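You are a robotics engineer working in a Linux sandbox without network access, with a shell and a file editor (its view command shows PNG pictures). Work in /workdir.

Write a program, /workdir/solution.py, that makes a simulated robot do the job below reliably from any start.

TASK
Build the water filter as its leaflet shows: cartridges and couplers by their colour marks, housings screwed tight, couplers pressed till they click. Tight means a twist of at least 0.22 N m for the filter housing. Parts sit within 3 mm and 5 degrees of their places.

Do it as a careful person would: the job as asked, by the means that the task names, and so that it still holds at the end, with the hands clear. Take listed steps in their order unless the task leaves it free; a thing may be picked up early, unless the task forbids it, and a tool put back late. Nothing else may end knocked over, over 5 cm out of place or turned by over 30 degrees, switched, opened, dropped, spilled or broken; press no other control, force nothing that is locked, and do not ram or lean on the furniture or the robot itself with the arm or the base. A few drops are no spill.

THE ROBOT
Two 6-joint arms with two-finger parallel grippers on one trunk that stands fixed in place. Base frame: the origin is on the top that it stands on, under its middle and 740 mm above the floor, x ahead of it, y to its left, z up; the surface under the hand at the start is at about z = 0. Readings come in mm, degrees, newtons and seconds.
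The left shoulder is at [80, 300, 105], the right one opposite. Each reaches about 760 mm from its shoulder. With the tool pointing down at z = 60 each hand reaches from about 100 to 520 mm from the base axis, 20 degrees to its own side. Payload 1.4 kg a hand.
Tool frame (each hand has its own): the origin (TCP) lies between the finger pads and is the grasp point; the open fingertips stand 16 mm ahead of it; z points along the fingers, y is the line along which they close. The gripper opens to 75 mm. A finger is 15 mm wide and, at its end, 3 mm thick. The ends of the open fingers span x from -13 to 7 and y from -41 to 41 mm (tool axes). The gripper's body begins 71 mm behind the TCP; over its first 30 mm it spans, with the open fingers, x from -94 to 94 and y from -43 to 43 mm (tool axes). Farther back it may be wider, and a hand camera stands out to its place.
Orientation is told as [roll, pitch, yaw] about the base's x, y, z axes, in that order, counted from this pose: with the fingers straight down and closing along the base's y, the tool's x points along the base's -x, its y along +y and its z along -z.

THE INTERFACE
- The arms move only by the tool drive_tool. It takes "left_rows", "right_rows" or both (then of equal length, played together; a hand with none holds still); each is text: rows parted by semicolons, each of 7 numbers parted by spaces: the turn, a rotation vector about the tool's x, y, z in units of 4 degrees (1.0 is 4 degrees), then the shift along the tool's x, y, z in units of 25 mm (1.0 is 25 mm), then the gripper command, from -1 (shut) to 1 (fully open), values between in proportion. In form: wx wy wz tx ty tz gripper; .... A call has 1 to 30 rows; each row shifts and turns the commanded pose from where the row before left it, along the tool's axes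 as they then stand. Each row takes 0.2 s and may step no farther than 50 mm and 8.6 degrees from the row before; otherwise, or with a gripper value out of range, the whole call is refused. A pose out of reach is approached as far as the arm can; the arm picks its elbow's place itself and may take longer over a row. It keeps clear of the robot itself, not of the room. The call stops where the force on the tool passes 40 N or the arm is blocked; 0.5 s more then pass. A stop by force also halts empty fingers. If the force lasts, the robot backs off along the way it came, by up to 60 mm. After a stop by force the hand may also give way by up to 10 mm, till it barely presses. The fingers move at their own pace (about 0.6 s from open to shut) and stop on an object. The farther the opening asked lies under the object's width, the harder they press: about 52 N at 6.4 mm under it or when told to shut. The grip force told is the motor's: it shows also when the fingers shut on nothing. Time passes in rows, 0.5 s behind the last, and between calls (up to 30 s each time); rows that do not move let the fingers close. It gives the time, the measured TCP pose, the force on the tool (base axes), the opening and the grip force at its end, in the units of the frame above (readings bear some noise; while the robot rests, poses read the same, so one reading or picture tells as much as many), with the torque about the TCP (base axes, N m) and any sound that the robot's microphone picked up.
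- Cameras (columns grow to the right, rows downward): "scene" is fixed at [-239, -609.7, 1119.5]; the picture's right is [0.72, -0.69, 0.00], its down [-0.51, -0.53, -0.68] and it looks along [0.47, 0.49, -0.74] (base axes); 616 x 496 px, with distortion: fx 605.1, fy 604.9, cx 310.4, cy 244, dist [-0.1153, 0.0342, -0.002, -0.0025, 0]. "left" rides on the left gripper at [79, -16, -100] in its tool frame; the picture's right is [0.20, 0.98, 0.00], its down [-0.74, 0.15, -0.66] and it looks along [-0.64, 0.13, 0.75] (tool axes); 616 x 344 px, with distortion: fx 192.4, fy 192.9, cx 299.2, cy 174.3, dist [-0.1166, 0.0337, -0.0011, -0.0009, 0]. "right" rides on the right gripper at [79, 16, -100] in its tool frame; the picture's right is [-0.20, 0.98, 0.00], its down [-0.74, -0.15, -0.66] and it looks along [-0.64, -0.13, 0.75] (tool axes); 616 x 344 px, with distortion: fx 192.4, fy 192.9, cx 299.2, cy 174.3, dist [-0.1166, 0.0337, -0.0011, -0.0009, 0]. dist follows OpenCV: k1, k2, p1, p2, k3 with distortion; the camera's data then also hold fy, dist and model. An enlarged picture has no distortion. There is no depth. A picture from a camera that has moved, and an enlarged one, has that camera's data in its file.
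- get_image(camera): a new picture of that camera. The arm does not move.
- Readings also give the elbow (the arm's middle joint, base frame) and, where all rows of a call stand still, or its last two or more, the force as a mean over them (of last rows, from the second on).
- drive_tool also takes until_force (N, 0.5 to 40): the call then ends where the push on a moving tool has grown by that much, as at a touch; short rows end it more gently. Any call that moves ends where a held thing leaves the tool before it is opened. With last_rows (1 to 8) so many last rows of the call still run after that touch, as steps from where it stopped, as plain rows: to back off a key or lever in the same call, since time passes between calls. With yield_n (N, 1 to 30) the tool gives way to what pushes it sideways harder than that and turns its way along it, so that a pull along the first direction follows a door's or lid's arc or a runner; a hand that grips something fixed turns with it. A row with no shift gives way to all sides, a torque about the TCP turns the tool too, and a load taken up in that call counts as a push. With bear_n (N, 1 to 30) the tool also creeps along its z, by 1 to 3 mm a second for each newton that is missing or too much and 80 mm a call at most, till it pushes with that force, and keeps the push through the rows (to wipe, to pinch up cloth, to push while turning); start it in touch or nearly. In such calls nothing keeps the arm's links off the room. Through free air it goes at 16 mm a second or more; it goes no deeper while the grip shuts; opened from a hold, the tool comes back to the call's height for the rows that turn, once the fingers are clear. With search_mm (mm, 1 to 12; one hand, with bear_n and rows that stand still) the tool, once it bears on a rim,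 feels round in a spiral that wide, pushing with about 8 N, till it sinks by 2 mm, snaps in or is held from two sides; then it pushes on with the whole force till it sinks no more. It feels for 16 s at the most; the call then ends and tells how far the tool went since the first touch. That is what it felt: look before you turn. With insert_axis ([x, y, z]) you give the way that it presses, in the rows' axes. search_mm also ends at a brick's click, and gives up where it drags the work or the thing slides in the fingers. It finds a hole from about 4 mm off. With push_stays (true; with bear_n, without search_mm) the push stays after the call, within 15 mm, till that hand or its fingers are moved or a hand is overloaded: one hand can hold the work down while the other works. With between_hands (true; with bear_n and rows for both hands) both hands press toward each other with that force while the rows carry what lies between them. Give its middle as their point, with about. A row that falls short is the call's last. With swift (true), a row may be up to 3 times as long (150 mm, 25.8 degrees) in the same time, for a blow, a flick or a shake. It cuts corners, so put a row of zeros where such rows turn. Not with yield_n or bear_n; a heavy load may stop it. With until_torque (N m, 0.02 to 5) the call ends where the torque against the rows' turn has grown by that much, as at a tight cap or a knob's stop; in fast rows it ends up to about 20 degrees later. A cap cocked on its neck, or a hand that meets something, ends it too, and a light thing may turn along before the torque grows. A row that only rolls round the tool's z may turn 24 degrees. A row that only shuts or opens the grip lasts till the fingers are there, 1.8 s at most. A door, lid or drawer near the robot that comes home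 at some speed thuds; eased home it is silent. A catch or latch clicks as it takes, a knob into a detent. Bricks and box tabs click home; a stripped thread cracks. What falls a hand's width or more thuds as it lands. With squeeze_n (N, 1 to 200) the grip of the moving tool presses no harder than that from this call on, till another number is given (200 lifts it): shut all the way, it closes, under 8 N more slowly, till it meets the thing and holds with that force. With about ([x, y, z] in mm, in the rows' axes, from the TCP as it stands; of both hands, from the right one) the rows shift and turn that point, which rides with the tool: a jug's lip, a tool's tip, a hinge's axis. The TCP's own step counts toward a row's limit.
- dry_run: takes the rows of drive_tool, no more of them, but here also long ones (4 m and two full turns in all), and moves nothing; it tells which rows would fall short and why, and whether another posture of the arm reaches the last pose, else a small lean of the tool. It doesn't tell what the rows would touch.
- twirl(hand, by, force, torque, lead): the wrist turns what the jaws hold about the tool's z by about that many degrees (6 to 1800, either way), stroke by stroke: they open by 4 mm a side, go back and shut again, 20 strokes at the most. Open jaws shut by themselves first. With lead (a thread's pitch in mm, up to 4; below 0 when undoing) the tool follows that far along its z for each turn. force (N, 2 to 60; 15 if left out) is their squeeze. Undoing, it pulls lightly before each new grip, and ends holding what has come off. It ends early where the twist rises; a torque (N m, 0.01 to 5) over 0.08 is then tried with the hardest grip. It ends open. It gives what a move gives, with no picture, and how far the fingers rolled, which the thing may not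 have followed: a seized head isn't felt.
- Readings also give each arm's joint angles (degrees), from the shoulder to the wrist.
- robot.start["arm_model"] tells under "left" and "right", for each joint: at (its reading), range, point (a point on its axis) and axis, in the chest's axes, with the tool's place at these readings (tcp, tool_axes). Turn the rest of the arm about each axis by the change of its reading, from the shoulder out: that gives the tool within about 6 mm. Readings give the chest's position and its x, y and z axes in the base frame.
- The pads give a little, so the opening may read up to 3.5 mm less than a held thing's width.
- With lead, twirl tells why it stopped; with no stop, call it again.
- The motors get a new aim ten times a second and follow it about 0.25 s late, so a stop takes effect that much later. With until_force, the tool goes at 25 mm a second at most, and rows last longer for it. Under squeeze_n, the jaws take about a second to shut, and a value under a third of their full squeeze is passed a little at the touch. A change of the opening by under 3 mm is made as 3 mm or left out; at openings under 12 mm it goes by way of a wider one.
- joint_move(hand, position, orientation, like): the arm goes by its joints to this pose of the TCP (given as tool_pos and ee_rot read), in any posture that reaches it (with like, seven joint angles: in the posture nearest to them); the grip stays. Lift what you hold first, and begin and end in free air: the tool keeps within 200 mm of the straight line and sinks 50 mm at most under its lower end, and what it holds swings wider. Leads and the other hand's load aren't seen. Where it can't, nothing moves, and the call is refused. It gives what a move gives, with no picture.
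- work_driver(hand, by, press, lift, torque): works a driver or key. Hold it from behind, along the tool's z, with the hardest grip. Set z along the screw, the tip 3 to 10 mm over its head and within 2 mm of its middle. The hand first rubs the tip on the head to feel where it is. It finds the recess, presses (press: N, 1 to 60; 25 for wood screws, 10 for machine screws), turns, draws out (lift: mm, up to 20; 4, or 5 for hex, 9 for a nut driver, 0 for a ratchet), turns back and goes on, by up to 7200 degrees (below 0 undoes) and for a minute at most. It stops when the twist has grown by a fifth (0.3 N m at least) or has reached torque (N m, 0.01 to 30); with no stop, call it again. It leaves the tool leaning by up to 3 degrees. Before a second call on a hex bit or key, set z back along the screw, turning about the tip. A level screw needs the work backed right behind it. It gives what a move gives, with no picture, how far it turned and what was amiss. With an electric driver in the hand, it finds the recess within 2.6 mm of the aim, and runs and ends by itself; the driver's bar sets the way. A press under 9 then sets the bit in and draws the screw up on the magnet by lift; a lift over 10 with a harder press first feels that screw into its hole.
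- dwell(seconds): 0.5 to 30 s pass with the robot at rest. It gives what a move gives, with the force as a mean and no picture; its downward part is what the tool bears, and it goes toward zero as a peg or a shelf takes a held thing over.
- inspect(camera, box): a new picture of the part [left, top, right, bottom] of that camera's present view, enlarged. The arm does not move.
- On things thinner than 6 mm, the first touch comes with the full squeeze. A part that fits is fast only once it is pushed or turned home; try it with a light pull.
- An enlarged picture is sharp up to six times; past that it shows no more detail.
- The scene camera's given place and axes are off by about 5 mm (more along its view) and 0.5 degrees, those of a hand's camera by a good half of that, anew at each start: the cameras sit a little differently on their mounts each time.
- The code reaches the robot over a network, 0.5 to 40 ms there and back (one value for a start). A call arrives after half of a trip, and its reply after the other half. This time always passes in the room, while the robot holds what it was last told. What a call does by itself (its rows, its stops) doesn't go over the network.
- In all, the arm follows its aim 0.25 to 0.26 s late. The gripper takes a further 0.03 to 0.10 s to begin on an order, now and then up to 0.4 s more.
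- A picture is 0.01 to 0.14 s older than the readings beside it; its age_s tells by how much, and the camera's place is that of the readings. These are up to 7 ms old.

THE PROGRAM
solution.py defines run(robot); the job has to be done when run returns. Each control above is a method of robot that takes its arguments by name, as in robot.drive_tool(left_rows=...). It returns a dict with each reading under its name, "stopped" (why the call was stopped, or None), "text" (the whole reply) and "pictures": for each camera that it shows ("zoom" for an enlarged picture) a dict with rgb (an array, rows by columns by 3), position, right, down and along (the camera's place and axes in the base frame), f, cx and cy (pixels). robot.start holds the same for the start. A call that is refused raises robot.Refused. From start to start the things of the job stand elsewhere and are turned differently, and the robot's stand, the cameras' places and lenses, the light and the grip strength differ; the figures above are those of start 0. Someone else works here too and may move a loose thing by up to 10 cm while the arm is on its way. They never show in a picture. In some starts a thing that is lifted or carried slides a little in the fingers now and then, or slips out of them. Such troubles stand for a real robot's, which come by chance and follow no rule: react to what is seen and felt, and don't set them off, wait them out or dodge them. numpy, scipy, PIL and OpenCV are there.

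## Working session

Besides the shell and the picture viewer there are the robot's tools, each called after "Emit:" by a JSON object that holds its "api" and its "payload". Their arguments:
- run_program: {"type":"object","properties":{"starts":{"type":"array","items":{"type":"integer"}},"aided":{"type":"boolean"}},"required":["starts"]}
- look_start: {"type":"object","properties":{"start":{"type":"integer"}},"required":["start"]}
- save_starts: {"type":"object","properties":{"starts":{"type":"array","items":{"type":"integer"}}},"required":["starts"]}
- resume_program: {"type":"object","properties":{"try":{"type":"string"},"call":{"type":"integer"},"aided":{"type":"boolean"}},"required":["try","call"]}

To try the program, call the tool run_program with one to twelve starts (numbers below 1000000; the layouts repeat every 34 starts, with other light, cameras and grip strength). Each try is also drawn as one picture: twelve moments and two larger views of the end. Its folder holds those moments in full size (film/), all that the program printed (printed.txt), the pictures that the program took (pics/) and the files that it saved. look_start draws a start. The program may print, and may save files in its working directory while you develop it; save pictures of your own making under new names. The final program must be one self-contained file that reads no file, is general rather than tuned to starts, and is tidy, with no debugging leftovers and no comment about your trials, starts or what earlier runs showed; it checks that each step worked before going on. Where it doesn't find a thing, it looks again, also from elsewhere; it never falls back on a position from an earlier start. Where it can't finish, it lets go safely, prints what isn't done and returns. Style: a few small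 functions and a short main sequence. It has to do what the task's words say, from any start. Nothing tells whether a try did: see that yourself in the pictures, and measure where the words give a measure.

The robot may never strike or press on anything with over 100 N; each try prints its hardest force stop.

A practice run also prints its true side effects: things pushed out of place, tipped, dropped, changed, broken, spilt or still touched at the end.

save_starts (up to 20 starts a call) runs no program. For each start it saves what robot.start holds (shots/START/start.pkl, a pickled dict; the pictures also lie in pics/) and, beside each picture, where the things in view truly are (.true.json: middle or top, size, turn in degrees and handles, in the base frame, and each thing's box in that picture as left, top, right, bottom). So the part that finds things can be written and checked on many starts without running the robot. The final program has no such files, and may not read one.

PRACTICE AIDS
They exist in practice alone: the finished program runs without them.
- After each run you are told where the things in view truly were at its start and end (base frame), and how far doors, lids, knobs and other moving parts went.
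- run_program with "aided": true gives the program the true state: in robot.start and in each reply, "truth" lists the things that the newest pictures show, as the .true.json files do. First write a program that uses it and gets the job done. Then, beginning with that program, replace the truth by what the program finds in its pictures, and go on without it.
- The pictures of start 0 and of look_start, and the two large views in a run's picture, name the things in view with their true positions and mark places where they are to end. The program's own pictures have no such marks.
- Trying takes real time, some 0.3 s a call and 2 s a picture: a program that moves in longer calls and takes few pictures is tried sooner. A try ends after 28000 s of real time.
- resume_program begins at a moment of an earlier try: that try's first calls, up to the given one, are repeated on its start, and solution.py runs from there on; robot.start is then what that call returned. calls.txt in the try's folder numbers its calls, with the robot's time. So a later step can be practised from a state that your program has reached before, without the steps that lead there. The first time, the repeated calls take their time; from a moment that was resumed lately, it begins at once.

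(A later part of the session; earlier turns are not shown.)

Emit:
{"api": "run_program", "payload": {"starts": [41,46,47,50,60,61,62,63,64,65,66,67]}}

```text
start 41: the program ran to its end; ended at 2187 s after 1352 calls; force stops 0; side effects: none; picture: runs/051_start41/film.png
truly, at the start (base frame, mm): filter base middle [404.0, 10.0, 38.0], turned -90.0 degrees; seal ring middle [274.0, 95.0, 23.0], turned -90.0 degrees; sediment cartridge middle [451.0, 287.0, 57.0], turned -153.0 degrees; seal ring middle [274.0, 10.0, 23.0], turned -90.0 degrees; carbon cartridge middle [607.0, 297.0, 18.0], turned 91.0 degrees; seal ring middle [274.0, -75.0, 23.0], turned -90.0 degrees; resin cartridge middle [263.0, 232.0, 57.0], turned 150.0 degrees; filter housing middle [531.0, -267.0, 37.0], turned -48.0 degrees; filter housing middle [466.0, -369.0, 38.0], turned 141.0 degrees; filter housing middle [339.0, -283.0, 38.0], turned -55.0 degrees; inlet coupler middle [275.0, -147.0, 22.0], turned -3.0 degrees; outlet coupler middle [274.0, 180.0, 36.0], turned -90.0 degrees; water filter board middle [379.0, 10.0, 12.0], turned -90.0 degrees; water filter leaflet middle [649.0, 10.0, 133.0], turned -90.0 degrees
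truly, at the end (base frame, mm): filter base middle [404.0, 10.0, 38.0], turned -90.0 degrees; seal ring middle [405.0, 9.0, 43.0], turned 61.0 degrees; sediment cartridge middle [451.0, 287.0, 57.0], turned -153.0 degrees; seal ring middle [405.0, 95.0, 43.0], turned 61.0 degrees; carbon cartridge middle [607.0, 297.0, 18.0], turned 91.0 degrees; seal ring middle [405.0, -74.0, 43.0], turned 120.0 degrees; resin cartridge middle [263.0, 232.0, 57.0], turned 149.0 degrees; filter housing middle [351.0, -439.0, 65.0], turned -151.0 degrees; filter housing middle [490.0, -329.0, 37.0], turned 55.0 degrees; filter housing middle [341.0, -281.0, 38.0], turned 26.0 degrees; inlet coupler middle [276.0, -142.0, 21.0], turned 80.0 degrees; outlet coupler middle [274.0, 180.0, 36.0], turned -90.0 degrees

start 46: the program ran to its end; ended at 2090 s after 1204 calls; force stops 0; side effects: none; picture: runs/051_start46/film.png
truly, at the start (base frame, mm): filter base middle [396.0, -118.0, 38.0], turned 96.0 degrees; seal ring middle [274.0, -5.0, 23.0], turned -90.0 degrees; sediment cartridge middle [429.0, 154.0, 57.0], turned -124.0 degrees; seal ring middle [274.0, -90.0, 23.0], turned -90.0 degrees; carbon cartridge middle [521.0, 241.0, 57.0], turned -55.0 degrees; seal ring middle [274.0, -175.0, 23.0], turned -90.0 degrees; resin cartridge middle [325.0, 203.0, 57.0], turned -179.0 degrees; filter housing middle [489.0, -335.0, 74.0], turned -90.0 degrees; filter housing middle [393.0, -372.0, 38.0], turned 102.0 degrees; filter housing middle [235.0, -357.0, 37.0], turned 172.0 degrees; inlet coupler middle [188.0, -307.0, 12.0], turned -137.0 degrees; outlet coupler middle [161.0, 106.0, 12.0], turned 24.0 degrees; water filter board middle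 [379.0, -90.0, 12.0], turned -90.0 degrees; water filter leaflet middle [649.0, -90.0, 133.0], turned -90.0 degrees
truly, at the end (base frame, mm): filter base middle [396.0, -118.0, 38.0], turned 96.0 degrees; seal ring middle [387.0, -33.0, 42.0], turned 124.0 degrees; sediment cartridge middle [405.0, -202.0, 89.0], turned -148.0 degrees; seal ring middle [406.0, -203.0, 42.0], turned 94.0 degrees; carbon cartridge middle [396.0, -119.0, 89.0], turned -93.0 degrees; seal ring middle [396.0, -118.0, 42.0], turned 107.0 degrees; resin cartridge middle [386.0, -34.0, 89.0], turned 173.0 degrees; filter housing middle [396.0, -118.0, 108.0], turned -31.0 degrees; filter housing middle [405.0, -203.0, 108.0], turned -16.0 degrees; filter housing middle [386.0, -34.0, 108.0], turned -158.0 degrees; inlet coupler middle [412.0, -265.0, 72.0], turned -27.0 degrees; outlet coupler middle [379.0, 29.0, 72.0], turned -172.0 degrees

start 47: the program ran to its end; ended at 1989 s after 1129 calls; force stops 0; side effects: none; picture: runs/051_start47/film.png
truly, at the start (base frame, mm): filter base middle [377.0, 39.0, 38.0], turned -89.0 degrees; seal ring middle [246.0, 123.0, 23.0], turned -89.0 degrees; sediment cartridge middle [357.0, 362.0, 57.0], turned 19.0 degrees; seal ring middle [247.0, 38.0, 23.0], turned -89.0 degrees; carbon cartridge middle [479.0, 380.0, 57.0], turned 92.0 degrees; seal ring middle [248.0, -47.0, 23.0], turned -89.0 degrees; resin cartridge middle [243.0, 322.0, 57.0], turned -57.0 degrees; filter housing middle [406.0, -200.0, 38.0], turned 7.0 degrees; filter housing middle [380.0, -276.0, 74.0], turned -89.0 degrees; filter housing middle [294.0, -206.0, 74.0], turned -89.0 degrees; inlet coupler middle [155.0, -61.0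, 12.0], turned 104.0 degrees; water filter board middle [352.0, 39.0, 12.0], turned -89.0 degrees; water filter leaflet middle [648.0, 60.0, 133.0], turned -90.0 degrees; new impeller middle [239.0, -720.0, 13.0], turned -90.0 degrees
truly, at the end (base frame, mm): filter base middle [377.0, 39.0, 38.0], turned -89.0 degrees; sediment cartridge middle [375.0, 124.0, 89.0], turned -17.0 degrees; carbon cartridge middle [376.0, 39.0, 89.0], turned 31.0 degrees; seal ring middle [379.0, -45.0, 42.0], turned 121.0 degrees; resin cartridge middle [377.0, -46.0, 89.0], turned -157.0 degrees; filter housing middle [377.0, -46.0, 108.0], turned -157.0 degrees; filter housing middle [376.0, 124.0, 108.0], turned -167.0 degrees; filter housing middle [377.0, 39.0, 108.0], turned -50.0 degrees; inlet coupler middle [375.0, 187.0, 72.0], turned 94.0 degrees; outlet coupler middle [378.0, -109.0, 72.0], turned 162.0 degrees

start 50: the program ran to its end; ended at 1905 s after 1088 calls; force stops 0; side effects: none; picture: runs/051_start50/film.png
truly, at the start (base frame, mm): filter base middle [386.0, -93.0, 38.0], turned -92.0 degrees; seal ring middle [259.0, -4.0, 23.0], turned -92.0 degrees; sediment cartridge middle [350.0, 150.0, 57.0], turned -147.0 degrees; seal ring middle [256.0, -89.0, 23.0], turned -92.0 degrees; carbon cartridge middle [497.0, 252.0, 57.0], turned 11.0 degrees; seal ring middle [253.0, -174.0, 23.0], turned -92.0 degrees; resin cartridge middle [234.0, 158.0, 57.0], turned 170.0 degrees; filter housing middle [422.0, -373.0, 38.0], turned 34.0 degrees; filter housing middle [383.0, -506.0, 37.0], turned -21.0 degrees; filter housing middle [279.0, -316.0, 38.0], turned -1.0 degrees; inlet coupler middle [208.0, -249.0, 21.0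], turned -100.0 degrees; outlet coupler middle [199.0, 38.0, 21.0], turned 40.0 degrees; water filter board middle [361.0, -92.0, 12.0], turned -92.0 degrees; water filter leaflet middle [649.0, -90.0, 133.0], turned -90.0 degrees
truly, at the end (base frame, mm): filter base middle [386.0, -93.0, 38.0], turned -92.0 degrees; seal ring middle [383.0, -178.0, 42.0], turned 120.0 degrees; sediment cartridge middle [388.0, -8.0, 89.0], turned -150.0 degrees; seal ring middle [390.0, -7.0, 42.0], turned 118.0 degrees; carbon cartridge middle [385.0, -93.0, 89.0], turned -24.0 degrees; seal ring middle [385.0, -93.0, 42.0], turned 129.0 degrees; resin cartridge middle [382.0, -178.0, 89.0], turned 123.0 degrees; filter housing middle [382.0, -178.0, 108.0], turned 159.0 degrees; filter housing middle [389.0, -8.0, 108.0], turned 100.0 degrees; filter housing middle [386.0, -93.0, 108.0], turned -125.0 degrees; inlet coupler middle [391.0, 55.0, 72.0], turned -164.0 degrees; outlet coupler middle [380.0, -241.0, 72.0], turned 127.0 degrees

start 60: the program ran to its end; ended at 2009 s after 1133 calls; force stops 0; side effects: none; picture: runs/051_start60/film.png
truly, at the start (base frame, mm): filter base middle [390.0, 164.0, 38.0], turned -90.0 degrees; seal ring middle [261.0, 249.0, 23.0], turned -90.0 degrees; sediment cartridge middle [401.0, 394.0, 57.0], turned 121.0 degrees; seal ring middle [260.0, 164.0, 23.0], turned -90.0 degrees; carbon cartridge middle [592.0, 520.0, 18.0], turned 80.0 degrees; seal ring middle [260.0, 79.0, 23.0], turned -90.0 degrees; resin cartridge middle [322.0, 459.0, 57.0], turned -116.0 degrees; filter housing middle [449.0, -84.0, 38.0], turned 69.0 degrees; filter housing middle [362.0, -189.0, 38.0], turned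 77.0 degrees; filter housing middle [294.0, -115.0, 38.0], turned -43.0 degrees; inlet coupler middle [162.0, 11.0, 12.0], turned -120.0 degrees; outlet coupler middle [213.0, 383.0, 20.0], turned 87.0 degrees; water filter board middle [365.0, 164.0, 12.0], turned -90.0 degrees; water filter leaflet middle [653.0, 143.0, 133.0], turned -90.0 degrees; new impeller middle [239.0, -620.0, 13.0], turned -90.0 degrees
truly, at the end (base frame, mm): filter base middle [390.0, 164.0, 38.0], turned -90.0 degrees; seal ring middle [391.0, 164.0, 42.0], turned -122.0 degrees; sediment cartridge middle [391.0, 248.0, 89.0], turned 81.0 degrees; seal ring middle [390.0, 249.0, 42.0], turned -99.0 degrees; carbon cartridge middle [390.0, 165.0, 89.0], turned -23.0 degrees; seal ring middle [391.0, 78.0, 42.0], turned -119.0 degrees; resin cartridge middle [389.0, 79.0, 89.0], turned -177.0 degrees; filter housing middle [390.0, 79.0, 108.0], turned 169.0 degrees; filter housing middle [391.0, 249.0, 108.0], turned -51.0 degrees; filter housing middle [390.0, 164.0, 108.0], turned 128.0 degrees; inlet coupler middle [391.0, 312.0, 72.0], turned 64.0 degrees; outlet coupler middle [389.0, 16.0, 72.0], turned 160.0 degrees

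start 61: the program ran to its end; ended at 2041 s after 1161 calls; force stops 0; side effects: none; picture: runs/051_start61/film.png
truly, at the start (base frame, mm): filter base middle [417.0, 81.0, 38.0], turned 70.0 degrees; seal ring middle [262.0, 194.0, 23.0], turned -91.0 degrees; sediment cartridge middle [344.0, 362.0, 57.0], turned -149.0 degrees; seal ring middle [260.0, 109.0, 23.0], turned -91.0 degrees; carbon cartridge middle [459.0, 439.0, 57.0], turned -69.0 degrees; seal ring middle [258.0, 24.0, 23.0], turned -91.0 degrees; resin cartridge middle [271.0, 330.0, 57.0], turned 52.0 degrees; filter housing middle [470.0, -140.0, 74.0], turned -91.0 degrees; filter housing middle [455.0, -252.0, 38.0], turned -52.0 degrees; filter housing middle [300.0, -137.0, 74.0], turned -91.0 degrees; inlet coupler middle [193.0, -83.0, 22.0], turned 161.0 degrees; outlet coupler middle [217.0, 267.0, 22.0], turned -47.0 degrees; water filter board middle [365.0, 107.0, 12.0], turned -91.0 degrees; water filter leaflet middle [649.0, 110.0, 133.0], turned -90.0 degrees; new impeller middle [239.0, -670.0, 13.0], turned -90.0 degrees
truly, at the end (base frame, mm): filter base middle [417.0, 81.0, 38.0], turned 69.0 degrees; seal ring middle [417.0, 81.0, 42.0], turned 85.0 degrees; sediment cartridge middle [386.0, 1.0, 89.0], turned 144.0 degrees; seal ring middle [447.0, 160.0, 42.0], turned 69.0 degrees; carbon cartridge middle [416.0, 81.0, 89.0], turned -163.0 degrees; resin cartridge middle [446.0, 161.0, 89.0], turned 1.0 degrees; filter housing middle [387.0, 1.0, 108.0], turned -102.0 degrees; filter housing middle [447.0, 161.0, 108.0], turned 37.0 degrees; filter housing middle [417.0, 81.0, 108.0], turned -57.0 degrees; inlet coupler middle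 [365.0, -58.0, 72.0], turned -91.0 degrees; outlet coupler middle [469.0, 220.0, 72.0], turned 106.0 degrees

start 62: the program ran to its end; ended at 2079 s after 1156 calls; force stops 0; side effects: none; picture: runs/051_start62/film.png
truly, at the start (base frame, mm): filter base middle [385.0, 172.0, 38.0], turned -91.0 degrees; seal ring middle [257.0, 260.0, 23.0], turned -91.0 degrees; sediment cartridge middle [451.0, 399.0, 57.0], turned 66.0 degrees; seal ring middle [255.0, 175.0, 23.0], turned -91.0 degrees; carbon cartridge middle [512.0, 548.0, 57.0], turned 114.0 degrees; seal ring middle [253.0, 90.0, 23.0], turned -91.0 degrees; resin cartridge middle [236.0, 439.0, 57.0], turned -105.0 degrees; filter housing middle [508.0, -115.0, 38.0], turned 96.0 degrees; filter housing middle [400.0, -167.0, 38.0], turned -138.0 degrees; filter housing middle [302.0, -81.0, 38.0], turned 147.0 degrees; inlet coupler middle [227.0, 36.0, 22.0], turned 81.0 degrees; outlet coupler middle [215.0, 355.0, 22.0], turned 178.0 degrees; water filter board middle [360.0, 172.0, 12.0], turned -91.0 degrees; water filter leaflet middle [650.0, 145.0, 133.0], turned -90.0 degrees; new impeller middle [239.0, -620.0, 13.0], turned -90.0 degrees
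truly, at the end (base frame, mm): filter base middle [385.0, 172.0, 38.0], turned -91.0 degrees; seal ring middle [385.0, 172.0, 42.0], turned -127.0 degrees; sediment cartridge middle [386.0, 258.0, 89.0], turned 35.0 degrees; carbon cartridge middle [385.0, 172.0, 89.0], turned 68.0 degrees; seal ring middle [384.0, 87.0, 42.0], turned -120.0 degrees; resin cartridge middle [383.0, 88.0, 89.0], turned 175.0 degrees; filter housing middle [383.0, 87.0, 108.0], turned -52.0 degrees; filter housing middle [386.0, 257.0, 108.0], turned 124.0 degrees; filter housing middle [385.0, 172.0, 108.0], turned -53.0 degrees; inlet coupler middle [388.0, 320.0, 72.0], turned 100.0 degrees; outlet coupler middle [381.0, 24.0, 72.0], turned -146.0 degrees

start 63: the program ran to its end; ended at 2475 s after 1372 calls; force stops 0; side effects: none; picture: runs/051_start63/film.png
truly, at the start (base frame, mm): filter base middle [348.0, 59.0, 38.0], turned -90.0 degrees; seal ring middle [218.0, 144.0, 23.0], turned -90.0 degrees; sediment cartridge middle [333.0, 314.0, 57.0], turned -90.0 degrees; seal ring middle [218.0, 59.0, 23.0], turned -90.0 degrees; carbon cartridge middle [449.0, 392.0, 57.0], turned -4.0 degrees; seal ring middle [218.0, -26.0, 23.0], turned -90.0 degrees; resin cartridge middle [270.0, 330.0, 57.0], turned -166.0 degrees; filter housing middle [492.0, -226.0, 37.0], turned 37.0 degrees; filter housing middle [318.0, -310.0, 38.0], turned 10.0 degrees; inlet coupler middle [191.0, -97.0, 22.0], turned -92.0 degrees; outlet coupler middle [156.0, 194.0, 22.0], turned 100.0 degrees; water filter board middle [323.0, 59.0, 12.0], turned -90.0 degrees; water filter leaflet middle [599.0, 60.0, 133.0], turned -90.0 degrees
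truly, at the end (base frame, mm): filter base middle [348.0, 59.0, 38.0], turned -90.0 degrees; seal ring middle [349.0, 59.0, 42.0], turned -137.0 degrees; sediment cartridge middle [348.0, 145.0, 89.0], turned -136.0 degrees; carbon cartridge middle [347.0, 59.0, 89.0], turned -66.0 degrees; seal ring middle [349.0, -25.0, 42.0], turned -40.0 degrees; resin cartridge middle [348.0, -26.0, 89.0], turned 113.0 degrees; filter housing middle [348.0, 59.0, 108.0], turned 178.0 degrees; filter housing middle [348.0, -26.0, 108.0], turned 137.0 degrees; filter housing middle [348.0, 144.0, 108.0], turned -78.0 degrees; inlet coupler middle [348.0, 207.0, 72.0], turned 85.0 degrees; outlet coupler middle [348.0, -89.0, 72.0], turned -83.0 degrees

start 64: the program ran to its end; ended at 1850 s after 1078 calls; force stops 0; side effects: none; picture: runs/051_start64/film.png
truly, at the start (base frame, mm): filter base middle [404.0, 10.0, 38.0], turned -90.0 degrees; seal ring middle [274.0, 95.0, 23.0], turned -90.0 degrees; sediment cartridge middle [389.0, 265.0, 57.0], turned -91.0 degrees; seal ring middle [274.0, 10.0, 23.0], turned -90.0 degrees; carbon cartridge middle [506.0, 292.0, 57.0], turned 44.0 degrees; seal ring middle [274.0, -75.0, 23.0], turned -90.0 degrees; resin cartridge middle [214.0, 211.0, 57.0], turned 95.0 degrees; filter housing middle [549.0, -268.0, 36.0], turned -102.0 degrees; filter housing middle [403.0, -374.0, 38.0], turned -99.0 degrees; filter housing middle [332.0, -261.0, 38.0], turned 10.0 degrees; inlet coupler middle [237.0, -169.0, 21.0], turned 99.0 degrees; outlet coupler middle [198.0, 139.0, 14.0], turned -157.0 degrees; water filter board middle [379.0, 10.0, 12.0], turned -90.0 degrees; water filter leaflet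 middle [649.0, 10.0, 133.0], turned -90.0 degrees
truly, at the end (base frame, mm): filter base middle [405.0, 10.0, 38.0], turned -90.0 degrees; sediment cartridge middle [406.0, 95.0, 89.0], turned -121.0 degrees; carbon cartridge middle [406.0, 10.0, 89.0], turned 3.0 degrees; seal ring middle [405.0, -74.0, 42.0], turned 120.0 degrees; resin cartridge middle [405.0, -75.0, 89.0], turned 52.0 degrees; filter housing middle [405.0, -75.0, 108.0], turned -108.0 degrees; filter housing middle [405.0, 10.0, 108.0], turned -140.0 degrees; filter housing middle [405.0, 95.0, 109.0], turned -158.0 degrees; inlet coupler middle [406.0, 158.0, 72.0], turned 119.0 degrees; outlet coupler middle [177.0, 138.0, 12.0], turned -151.0 degrees; water filter board middle [379.0, 10.0, 12.0], turned -90.0 degrees

start 65: the program ran to its end; ended at 1832 s after 1056 calls; force stops 0; side effects: none; picture: runs/051_start65/film.png
truly, at the start (base frame, mm): filter base middle [414.0, -2.0, 38.0], turned 104.0 degrees; seal ring middle [261.0, 88.0, 23.0], turned -91.0 degrees; sediment cartridge middle [341.0, 244.0, 57.0], turned -168.0 degrees; seal ring middle [260.0, 3.0, 23.0], turned -91.0 degrees; carbon cartridge middle [376.0, 369.0, 57.0], turned 114.0 degrees; seal ring middle [259.0, -82.0, 23.0], turned -91.0 degrees; resin cartridge middle [251.0, 267.0, 57.0], turned 103.0 degrees; filter housing middle [471.0, -245.0, 74.0], turned -91.0 degrees; filter housing middle [396.0, -378.0, 38.0], turned -77.0 degrees; filter housing middle [264.0, -266.0, 38.0], turned 62.0 degrees; inlet coupler middle [172.0, -198.0, 13.0], turned 115.0 degrees; outlet coupler middle [172.0, 136.0, 11.0], turned 148.0 degrees; water filter board middle [365.0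, 1.0, 12.0], turned -91.0 degrees; water filter leaflet middle [649.0, 10.0, 133.0], turned -90.0 degrees
truly, at the end (base frame, mm): filter base middle [414.0, -2.0, 38.0], turned 104.0 degrees; seal ring middle [413.0, -3.0, 42.0], turned 82.0 degrees; sediment cartridge middle [433.0, -85.0, 89.0], turned 85.0 degrees; seal ring middle [394.0, 80.0, 42.0], turned 59.0 degrees; carbon cartridge middle [413.0, -3.0, 89.0], turned 82.0 degrees; resin cartridge middle [393.0, 81.0, 89.0], turned 56.0 degrees; filter housing middle [434.0, -85.0, 108.0], turned -35.0 degrees; filter housing middle [414.0, -2.0, 108.0], turned -75.0 degrees; filter housing middle [393.0, 80.0, 108.0], turned -100.0 degrees; inlet coupler middle [449.0, -146.0, 72.0], turned -90.0 degrees; outlet coupler middle [378.0, 141.0, 72.0], turned 141.0 degrees

start 66: the program ran to its end; ended at 2276 s after 1352 calls; force stops 1, the hardest at 41 N; side effects: none; picture: runs/051_start66/film.png
truly, at the start (base frame, mm): filter base middle [379.0, 101.0, 38.0], turned -87.0 degrees; seal ring middle [244.0, 179.0, 23.0], turned -87.0 degrees; sediment cartridge middle [372.0, 332.0, 57.0], turned -166.0 degrees; seal ring middle [249.0, 94.0, 23.0], turned -87.0 degrees; carbon cartridge middle [471.0, 386.0, 57.0], turned -39.0 degrees; seal ring middle [254.0, 9.0, 23.0], turned -87.0 degrees; resin cartridge middle [272.0, 291.0, 57.0], turned -140.0 degrees; filter housing middle [459.0, -162.0, 38.0], turned -90.0 degrees; filter housing middle [449.0, -278.0, 38.0], turned -36.0 degrees; filter housing middle [306.0, -167.0, 38.0], turned 114.0 degrees; inlet coupler middle [178.0, -139.0, 11.0], turned 168.0 degrees; outlet coupler middle [210.0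, 257.0, 22.0], turned -9.0 degrees; water filter board middle [354.0, 100.0, 12.0], turned -87.0 degrees; water filter leaflet middle [649.0, 60.0, 133.0], turned -90.0 degrees
truly, at the end (base frame, mm): filter base middle [378.0, 101.0, 38.0], turned -87.0 degrees; seal ring middle [379.0, 101.0, 42.0], turned -136.0 degrees; sediment cartridge middle [374.0, 186.0, 89.0], turned -176.0 degrees; seal ring middle [375.0, 185.0, 42.0], turned -118.0 degrees; carbon cartridge middle [378.0, 101.0, 89.0], turned -81.0 degrees; seal ring middle [383.0, 17.0, 42.0], turned -26.0 degrees; resin cartridge middle [383.0, 16.0, 89.0], turned 162.0 degrees; filter housing middle [374.0, 186.0, 108.0], turned 178.0 degrees; filter housing middle [378.0, 101.0, 108.0], turned 170.0 degrees; filter housing middle [383.0, 16.0, 108.0], turned 149.0 degrees; inlet coupler middle [370.0, 249.0, 72.0], turned 137.0 degrees; outlet coupler middle [211.0, 261.0, 21.0], turned 76.0 degrees

start 67: the program ran to its end; ended at 1974 s after 1133 calls; force stops 0; side effects: none; picture: runs/051_start67/film.png
truly, at the start (base frame, mm): filter base middle [438.0, 223.0, 37.0], turned 90.0 degrees; seal ring middle [224.0, 245.0, 23.0], turned -90.0 degrees; sediment cartridge middle [339.0, 488.0, 57.0], turned 54.0 degrees; seal ring middle [224.0, 160.0, 23.0], turned -90.0 degrees; carbon cartridge middle [557.0, 506.0, 18.0], turned 82.0 degrees; seal ring middle [224.0, 75.0, 23.0], turned -90.0 degrees; resin cartridge middle [206.0, 474.0, 57.0], turned 179.0 degrees; filter housing middle [473.0, -102.0, 38.0], turned 155.0 degrees; filter housing middle [315.0, -194.0, 38.0], turned -145.0 degrees; filter housing middle [269.0, -85.0, 74.0],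 turned -90.0 degrees; inlet coupler middle [203.0, 4.0, 22.0], turned -150.0 degrees; outlet coupler middle [187.0, 391.0, 22.0], turned 132.0 degrees; water filter board middle [329.0, 160.0, 12.0], turned -90.0 degrees; water filter leaflet middle [599.0, 160.0, 133.0], turned -90.0 degrees; new impeller middle [189.0, -620.0, 13.0], turned -90.0 degrees
truly, at the end (base frame, mm): filter base middle [437.0, 223.0, 37.0], turned 90.0 degrees; seal ring middle [438.0, 308.0, 41.0], turned -93.0 degrees; sediment cartridge middle [437.0, 139.0, 88.0], turned -7.0 degrees; carbon cartridge middle [436.0, 224.0, 88.0], turned 128.0 degrees; seal ring middle [437.0, 223.0, 42.0], turned 78.0 degrees; resin cartridge middle [437.0, 309.0, 87.0], turned 118.0 degrees; filter housing middle [437.0, 139.0, 108.0], turned -44.0 degrees; filter housing middle [437.0, 309.0, 107.0], turned -165.0 degrees; filter housing middle [437.0, 224.0, 108.0], turned -34.0 degrees; inlet coupler middle [437.0, 76.0, 72.0], turned -92.0 degrees; outlet coupler middle [437.0, 372.0, 70.0], turned 120.0 degrees
```

```bash
cd /workdir && ls && wc -l src/*.py && cat tools/lg.sh && W=200 tools/lg.sh 051 41 | tail -60
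```

```text
dev
old
pics
runs
shots
solution.py
src
src_old1
src_old2
src_old3
start0
tools
  236 src/1_geometry.py
   85 src/2_things.py
  211 src/3_vision.py
  337 src/4_arm.py
  294 src/5_bench.py
  224 src/6_plan.py
  249 src/7_moves.py
  127 src/8_job.py
 1763 total
#!/bin/bash
# lg.sh run start [pattern]
grep -E "${3:-TROUBLE|Stopped|  ! |carry|END}" /workdir/runs/$1_start$2/log.txt | grep -vE 'torque grew|left the tool; the comm.*|heard: snap$' | sed -E 's/ cpu[0-9]+//; s/TROUBLE in [a-z_]+: Trouble/TROUBLE/; s/ < carry$//; s/\[ +/[/g; s/  +/ /g; s/\. / /g' | cut -c1-${W:-170}
[273s] carry white housing at [530 -267 37.] up=False right h95 tilt -60.0 cost 5.5 -> table [350 -440 0.] up=True
[350s] carry black ring at [272 96 22.] up=True left h14 tilt 0.0 cost 7.5 seat
[445s] carry black ring at [272 11 22.] up=True left h14 tilt 0.0 cost 7.3 seat
[533s] carry black ring at [272 -74 22.] up=True right h14 tilt 0.0 cost 7.3 seat
[761s] TROUBLE no black cartridge can be found and brought to its place < cheapest < install
[959s] TROUBLE no black cartridge can be found and brought to its place < cheapest < install
[1159s] TROUBLE no black cartridge can be found and brought to its place < cheapest < install
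[1365s] TROUBLE no black cartridge can be found and brought to its place < cheapest < install
[1570s] TROUBLE no black cartridge can be found and brought to its place < cheapest < install
[1771s] TROUBLE no black cartridge can be found and brought to its place < cheapest < install
[1981s] TROUBLE no black cartridge can be found and brought to its place < cheapest < install
[2186s] TROUBLE no black cartridge can be found and brought to its place < cheapest < install
Stopped: no black cartridge can be found and brought to its place Not done: black cartridge, white cartridge, orange cartridge, white housing, white housing, white housing, blue coupler, red coupler
[2186s] END [[0.4, 12.9, 0.0], [15.2, 0.0, 0.0], [0.0, 0.0, 15.1]]
```

```bash
cd /workdir && cat src/1_geometry.py src/2_things.py
```

```text
"""Builds the water filter: seal rings, cartridges, housings, couplers.

Things are found by fitting the outlines of simple solids to the pictures. The
arms are calibrated against the filter base, and every grasp and insertion is
aimed from a close look of the hand's own camera. Units: mm, degrees, N.
"""
import collections
import contextlib
import itertools
import re

import cv2
import numpy as np
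from numpy.linalg import inv, norm
from scipy.optimize import least_squares
from scipy.spatial import ConvexHull
from scipy.spatial.distance import cdist
from scipy.spatial.transform import Rotation


class Trouble(Exception):
    """A step did not work out."""


# ---------------------------------------------------------------- geometry

def pose(axes, origin=(0, 0, 0)):
    T = np.eye(4)
    T[:3, :3], T[:3, 3] = axes, origin
    return T


def shift(x=0, y=0, z=0):
    return pose(np.eye(3), (x, y, z))


def turn(x=0, y=0, z=0):
    return pose(Rotation.from_rotvec((x, y, z), degrees=True).as_matrix())


def twist(v):
    return shift(*v[:3]) @ turn(*v[3:])


def around(point, motion):
    return shift(*point) @ motion @ shift(*np.negative(point))


def apply(T, points):
    return np.asarray(points, float) @ T[:3, :3].T + T[:3, 3]


def unit(v):
    return v / np.maximum(norm(v, axis=-1, keepdims=True), 1e-9)


def gap(A, B):
    """Shift and rotation vector from pose A to pose B."""
    rotation = Rotation.from_matrix(B[:3, :3] @ A[:3, :3].T)
    return np.r_[B[:3, 3] - A[:3, 3], rotation.as_rotvec(degrees=True)]


def line(A, B, steps):
    """Poses from just after A to B."""
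    return [around(A[:3, 3], twist(gap(A, B) * t)) @ A for t in np.arange(1, steps + 1) / steps]


def lean(A, B):
    """Angle between the z axes of two poses."""
    return np.degrees(np.arccos(np.clip(A[:3, 2] @ B[:3, 2], -1, 1)))


def aligned(T, like):
    """The pose T, turned about its z axis to be as near as can be to another."""
    return T @ turn(z=heading(inv(T) @ like))


def heading(T):
    return np.degrees(np.arctan2(T[1, 0], T[0, 0]))


def circle(count):
    angle = np.arange(count) * 2 * np.pi / count
    return np.c_[np.cos(angle), np.sin(angle), 0 * angle]


def spaced(a, b, spacing):
    count = int(np.clip(norm(b - a) / spacing, 1, 150))
    return a + np.outer((np.arange(count) + 0.5) / count, b - a)


class Tube:
    """A cylinder along z, solid or hollow."""

    def __init__(self, z0, z1, outer, colour=None, inner=0, x=0, y=0):
        self.z0, self.z1, self.outer, self.inner, self.colour = z0, z1, outer, inner, colour
        self.at = np.array([x, y, 0.0])
        self.points = np.vstack([self.at + outer * circle(12) + (0, 0, z) for z in (z0, z1)])

    def silhouette(self, eye, spacing):
        """Rows of point, tangent and outward direction."""
        eye, rows = eye - self.at, []
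        for radius, side in [(self.outer, 1), (self.inner, -1)][:1 + (self.inner > 0)]:
            out = circle(int(np.clip(2 * np.pi * radius / spacing, 10, 150)))
            for z, up in ((self.z0, -1), (self.z1, 1)):
                u = out[(side * (out @ eye - radius) > 0) != ((eye[2] - z) * up > 0)]
                rows.append(np.c_[self.at + radius * u + (0, 0, z), -u[:, 1], u[:, 0], u[:, 2], side * u + (0, 0, up)])
        for side in (-1, 1) if norm(eye[:2]) > self.outer else ():
            angle = np.arctan2(eye[1], eye[0]) + side * np.arccos(self.outer / norm(eye[:2]))
            u = np.array([np.cos(angle), np.sin(angle), 0])
            foot = self.at + self.outer * u
            points = spaced(foot + (0, 0, self.z0), foot + (0, 0, self.z1), spacing)
            rows.append(np.c_[points, np.tile([0, 0, 1, *u], (len(points), 1))])
        return np.vstack(rows)

    def hides(self, points, eye, slack=0.3):
        p, d = points - self.at, eye - points + 1e-9
        ends = (self.z0 + slack - p[:, 2]) / d[:, 2], (self.z1 - slack - p[:, 2]) / d[:, 2]
        first, last = np.maximum(np.minimum(*ends), 0), np.minimum(np.maximum(*ends), 1)
        nearest = np.clip(-(p * d)[:, :2].sum(1) / (d * d)[:, :2].sum(1), first, last)
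        a, b, c = (np.hypot(p[:, 0] + t * d[:, 0], p[:, 1] + t * d[:, 1]) for t in (nearest, first, last))
        return (first < last) & (a < self.outer - slack) & (np.maximum(b, c) > self.inner + slack)

    def distance(self, points):
        x, y, z = (points - self.at).T
        side, end = np.hypot(x, y) - self.outer, np.maximum(self.z0 - z, z - self.z1)
        return np.where((side > 0) & (end > 0), np.hypot(side, end), np.maximum(side, end))


class Glass(Tube):
    """A clear cylinder; only its sides show."""

    def silhouette(self, eye, spacing):
        rows = super().silhouette(eye, spacing)
        return rows[rows[:, 5] > 0.9]

    def hides(self, points, eye):
        return np.zeros(len(points), bool)


class Hull:
    """A convex solid."""

    def __init__(self, points, colour=None):
        hull = ConvexHull(points)
        self.points, self.colour, self.facets = hull.points, colour, hull.equations
        self.planes = np.unique(hull.equations.round(5), axis=0)
        self.edges = np.array([(i, j, *np.delete(hull.simplices[i], k))
                               for (i, k), j in np.ndenumerate(hull.neighbors) if i < j])

    def silhouette(self, eye, spacing):
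        front, rows = self.facets @ np.r_[eye, 1] > 0, [np.zeros((0, 9))]
        for i, j, a, b in self.edges[front[self.edges[:, 0]] != front[self.edges[:, 1]]]:
            a, b = self.points[[a, b]]
            points = spaced(a, b, spacing)
            out = self.facets[i, :3] + self.facets[j, :3]
            rows.append(np.c_[points, np.tile([*unit(b - a), *out], (len(points), 1))])
        return np.vstack(rows)

    def hides(self, points, eye, slack=0.3):
        rate = (eye - points) @ self.planes[:, :3].T + 1e-9
        t = -(points @ self.planes[:, :3].T + self.planes[:, 3] + slack) / rate
        return np.where(rate < 0, t, 0).max(1).clip(0) < np.where(rate > 0, t, 1).min(1).clip(None, 1)

    def distance(self, points):
        return (points @ self.planes[:, :3].T + self.planes[:, 3]).max(1)


class Balls:
    """A cluster of balls, given as rows of x, y, z and radius."""

    def __init__(self, balls):
        self.centres, self.radii, self.colour = balls[:, :3], balls[:, 3], None
        self.points = np.vstack([self.centres + side * balls[:, 3:] for side in (-1, 1)])

    def hides(self, points, eye):
        ways, offsets = unit(points - eye), self.centres - eye
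        along = np.minimum(ways @ offsets.T, norm(points - eye, axis=1)[:, None])
        return ((offsets ** 2).sum(1) - 2 * along * (ways @ offsets.T) + along ** 2 < self.radii ** 2).any(1)

    def distance(self, points):
        return (cdist(points, self.centres) - self.radii).min(1)


def box(xs, ys, zs, colour=None, bevel=0):
    corners = np.array(list(itertools.product(xs, ys, zs)), float)
    inward = np.sign(corners.mean(0) - corners) * bevel
    return Hull(np.vstack([corners + inward * keep for keep in 1 - np.eye(3)]) if bevel else corners, colour)


class Thing:
    """A rigid group of solids, with its pose once it is known."""

    spread = (30, 30, 1.5, 0.5, 0.5, 6)      # how far a fit may shift and turn it

    def __init__(self, name, solids, T=None):
        self.name, self.solids, self.T = name, solids, T
        self.points = np.vstack([s.points for s in solids])
        self.middle = (self.points.min(0) + self.points.max(0)) / 2
        self.size = norm(self.points - self.middle, axis=1).max()

    def at(self, T):
        """A copy in another pose."""
        other = object.__new__(type(self))
        other.__dict__.update(self.__dict__, T=T)
        return other

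    @property
    def centre(self):
        return apply(self.T, self.middle)

    @property
    def cloud(self):
        return apply(self.T, self.points)

    @property
    def bounds(self):
        return self.cloud.min(0) - 1, self.cloud.max(0) + 1

    def distance(self, points):
        local = apply(inv(self.T), points)
        return np.min([s.distance(local) for s in self.solids], axis=0)

    def hides(self, points, eye, colour=None):
        """Which lines from the points to the eye cross a solid (of that colour)?"""
        hidden = np.zeros(len(points), bool)
        near = norm(np.cross(unit(points - eye), self.centre - eye), axis=1) < self.size * 1.05
        if near.any():
            back = inv(self.T)
            local, eye = apply(back, points[near]), apply(back, eye)
            for solid in self.solids:
                if colour in (None, solid.colour):
                    hidden[near] |= solid.hides(local, eye)
        return hidden


# -------------------------------------------------------------- the things

BOARD_TOP = 9
REST_TOP = 21
BASE_TOP = 40.5
NECKS = (0, -85, 85)                        # along the base
NIPPLES = {'blue': -148, 'red': 148}
RESTS = (-85, 0, 85)                        # of the rings, along the board
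CARTRIDGES = ('white', 'black', 'orange')
KINDS = ('ring', 'cartridge', 'housing', 'coupler')        # in the order of the leaflet


class Part(Thing):
    """A loose round part; z runs from its lower end up its axis."""

    def __init__(self, kind, colour, solids):
        super().__init__(f'{colour} {kind}', solids)
        self.kind, self.colour = kind, colour
        self.radius, self.length = self.points[:, 0].max(), self.points[:, 2].max()
        self.balls = np.array([(*s.outer * 0.8 * way[:2], z, s.outer * 0.25 + 1) for s in solids for way in circle(8)
                               for z in np.linspace(s.z0, s.z1, int((s.z1 - s.z0) / 25) + 2)[:-1]]
                              + [(0, 0, self.length - 3, 8)])
        self.lost = True        # its place is not known, or no longer
        self.seat = None        # its pose on the base, once it sits there
        self.fast = False       # it is caught by its thread or its catch
        self.turned = 0         # how far it has been screwed down

    @property
    def upright(self):
        return self.T[2, 2] > 0.9

    @property
    def spread(self):
        return (30, 30, 3, 0.5, 0.5, 1) if self.upright else (30, 30, 3, 4, 4, 15)


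def make_parts():
    rings = [Part('ring', 'black', [Tube(0.2, 2.8, 28.5, 'black', 25)]) for _ in NECKS]
    cartridges = [Part('cartridge', c, [Tube(0, 5.5, 19, c), Tube(5.5, 89.5, 18.5, c), Tube(89.5, 95, 19, c)])
                  for c in CARTRIDGES]
    housings = [Part('housing', 'white', [Tube(0, 14, 28.4, 'white', 24.9), Glass(14, 98, 28, 'any'),
                                          Tube(98, 104, 28.6, 'white'), Tube(104, 110, 22.3, 'white'),
                                          Tube(110, 127.8, 18.6, 'white')]) for _ in NECKS]
    couplers = [Part('coupler', c, [Tube(0, 22, 12.3, c), Tube(22, 32, 11, 'grey'), Tube(35.4, 52.8, 5.3, 'brass')])
                for c in NIPPLES]
    return rings + cartridges + housings + couplers


def make_base():
    """x runs from the blue nipple to the red one; z = 0 is the top face."""
    solids = [box((-168, 168), (-48, 48), (-27, 0), 'steel', 3)]
    for x in NECKS:
        solids += [Tube(0, 11.7, 24.3, 'white', 21, x), Tube(0, 18.5, 5.45, 'white', 0, x),
                   box((x - 22, x + 22), (-44, -34), (0, 0.2), 'mark')]
    for colour, x in NIPPLES.items():
        solids += [Tube(0, 3.7, 13, colour, 0, x), Tube(3.7, 22.7, 5.75, 'brass', 0, x)]
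    return Thing('base', solids)


def make_board():
    """x runs along the board, y away from the robot."""
    corners = [(x * (410 - inset), y * (168 - inset), z) for x in (-1, 1) for y in (-1, 1)
               for z, inset in ((0, 3), (BOARD_TOP, 0))]       # the foot is lost in shadow
    return Thing('board', [Hull(corners, 'wood')])


def make_fittings():
    """The mat, the ring rests and the pegs, in the board's axes."""
    solids = [box((-176, 176), (-32, 82), (BOARD_TOP, 11))]
    solids += [box((x - 32, x + 32), (-117, -93), (BOARD_TOP, 23)) for x in RESTS]
    solids += [Tube(BOARD_TOP, 24, 5.5, None, 0, x, y) for x, y in ((-255, 10), (-255, -90), (-310, 110))]
    return Thing('fittings', solids)


def make_leaflet():
    """It stands like a tent; its front edge lies along x."""
    return Thing('leaflet', [Hull([(x, y, z) for x in (-210, 210) for y, z in ((0, 0), (145.5, 263.5), (190, 0))], 'white')])


def make_stand():
    """The robot's trunk and the feet of its arms."""
    return Thing('stand', [Tube(0, 140, 72), Tube(140, 700, 60, None, 0, -35, 0)]
                 + [Tube(0, 150, 70, None, 0, 60, y) for y in (-300, 300)], np.eye(4))
```

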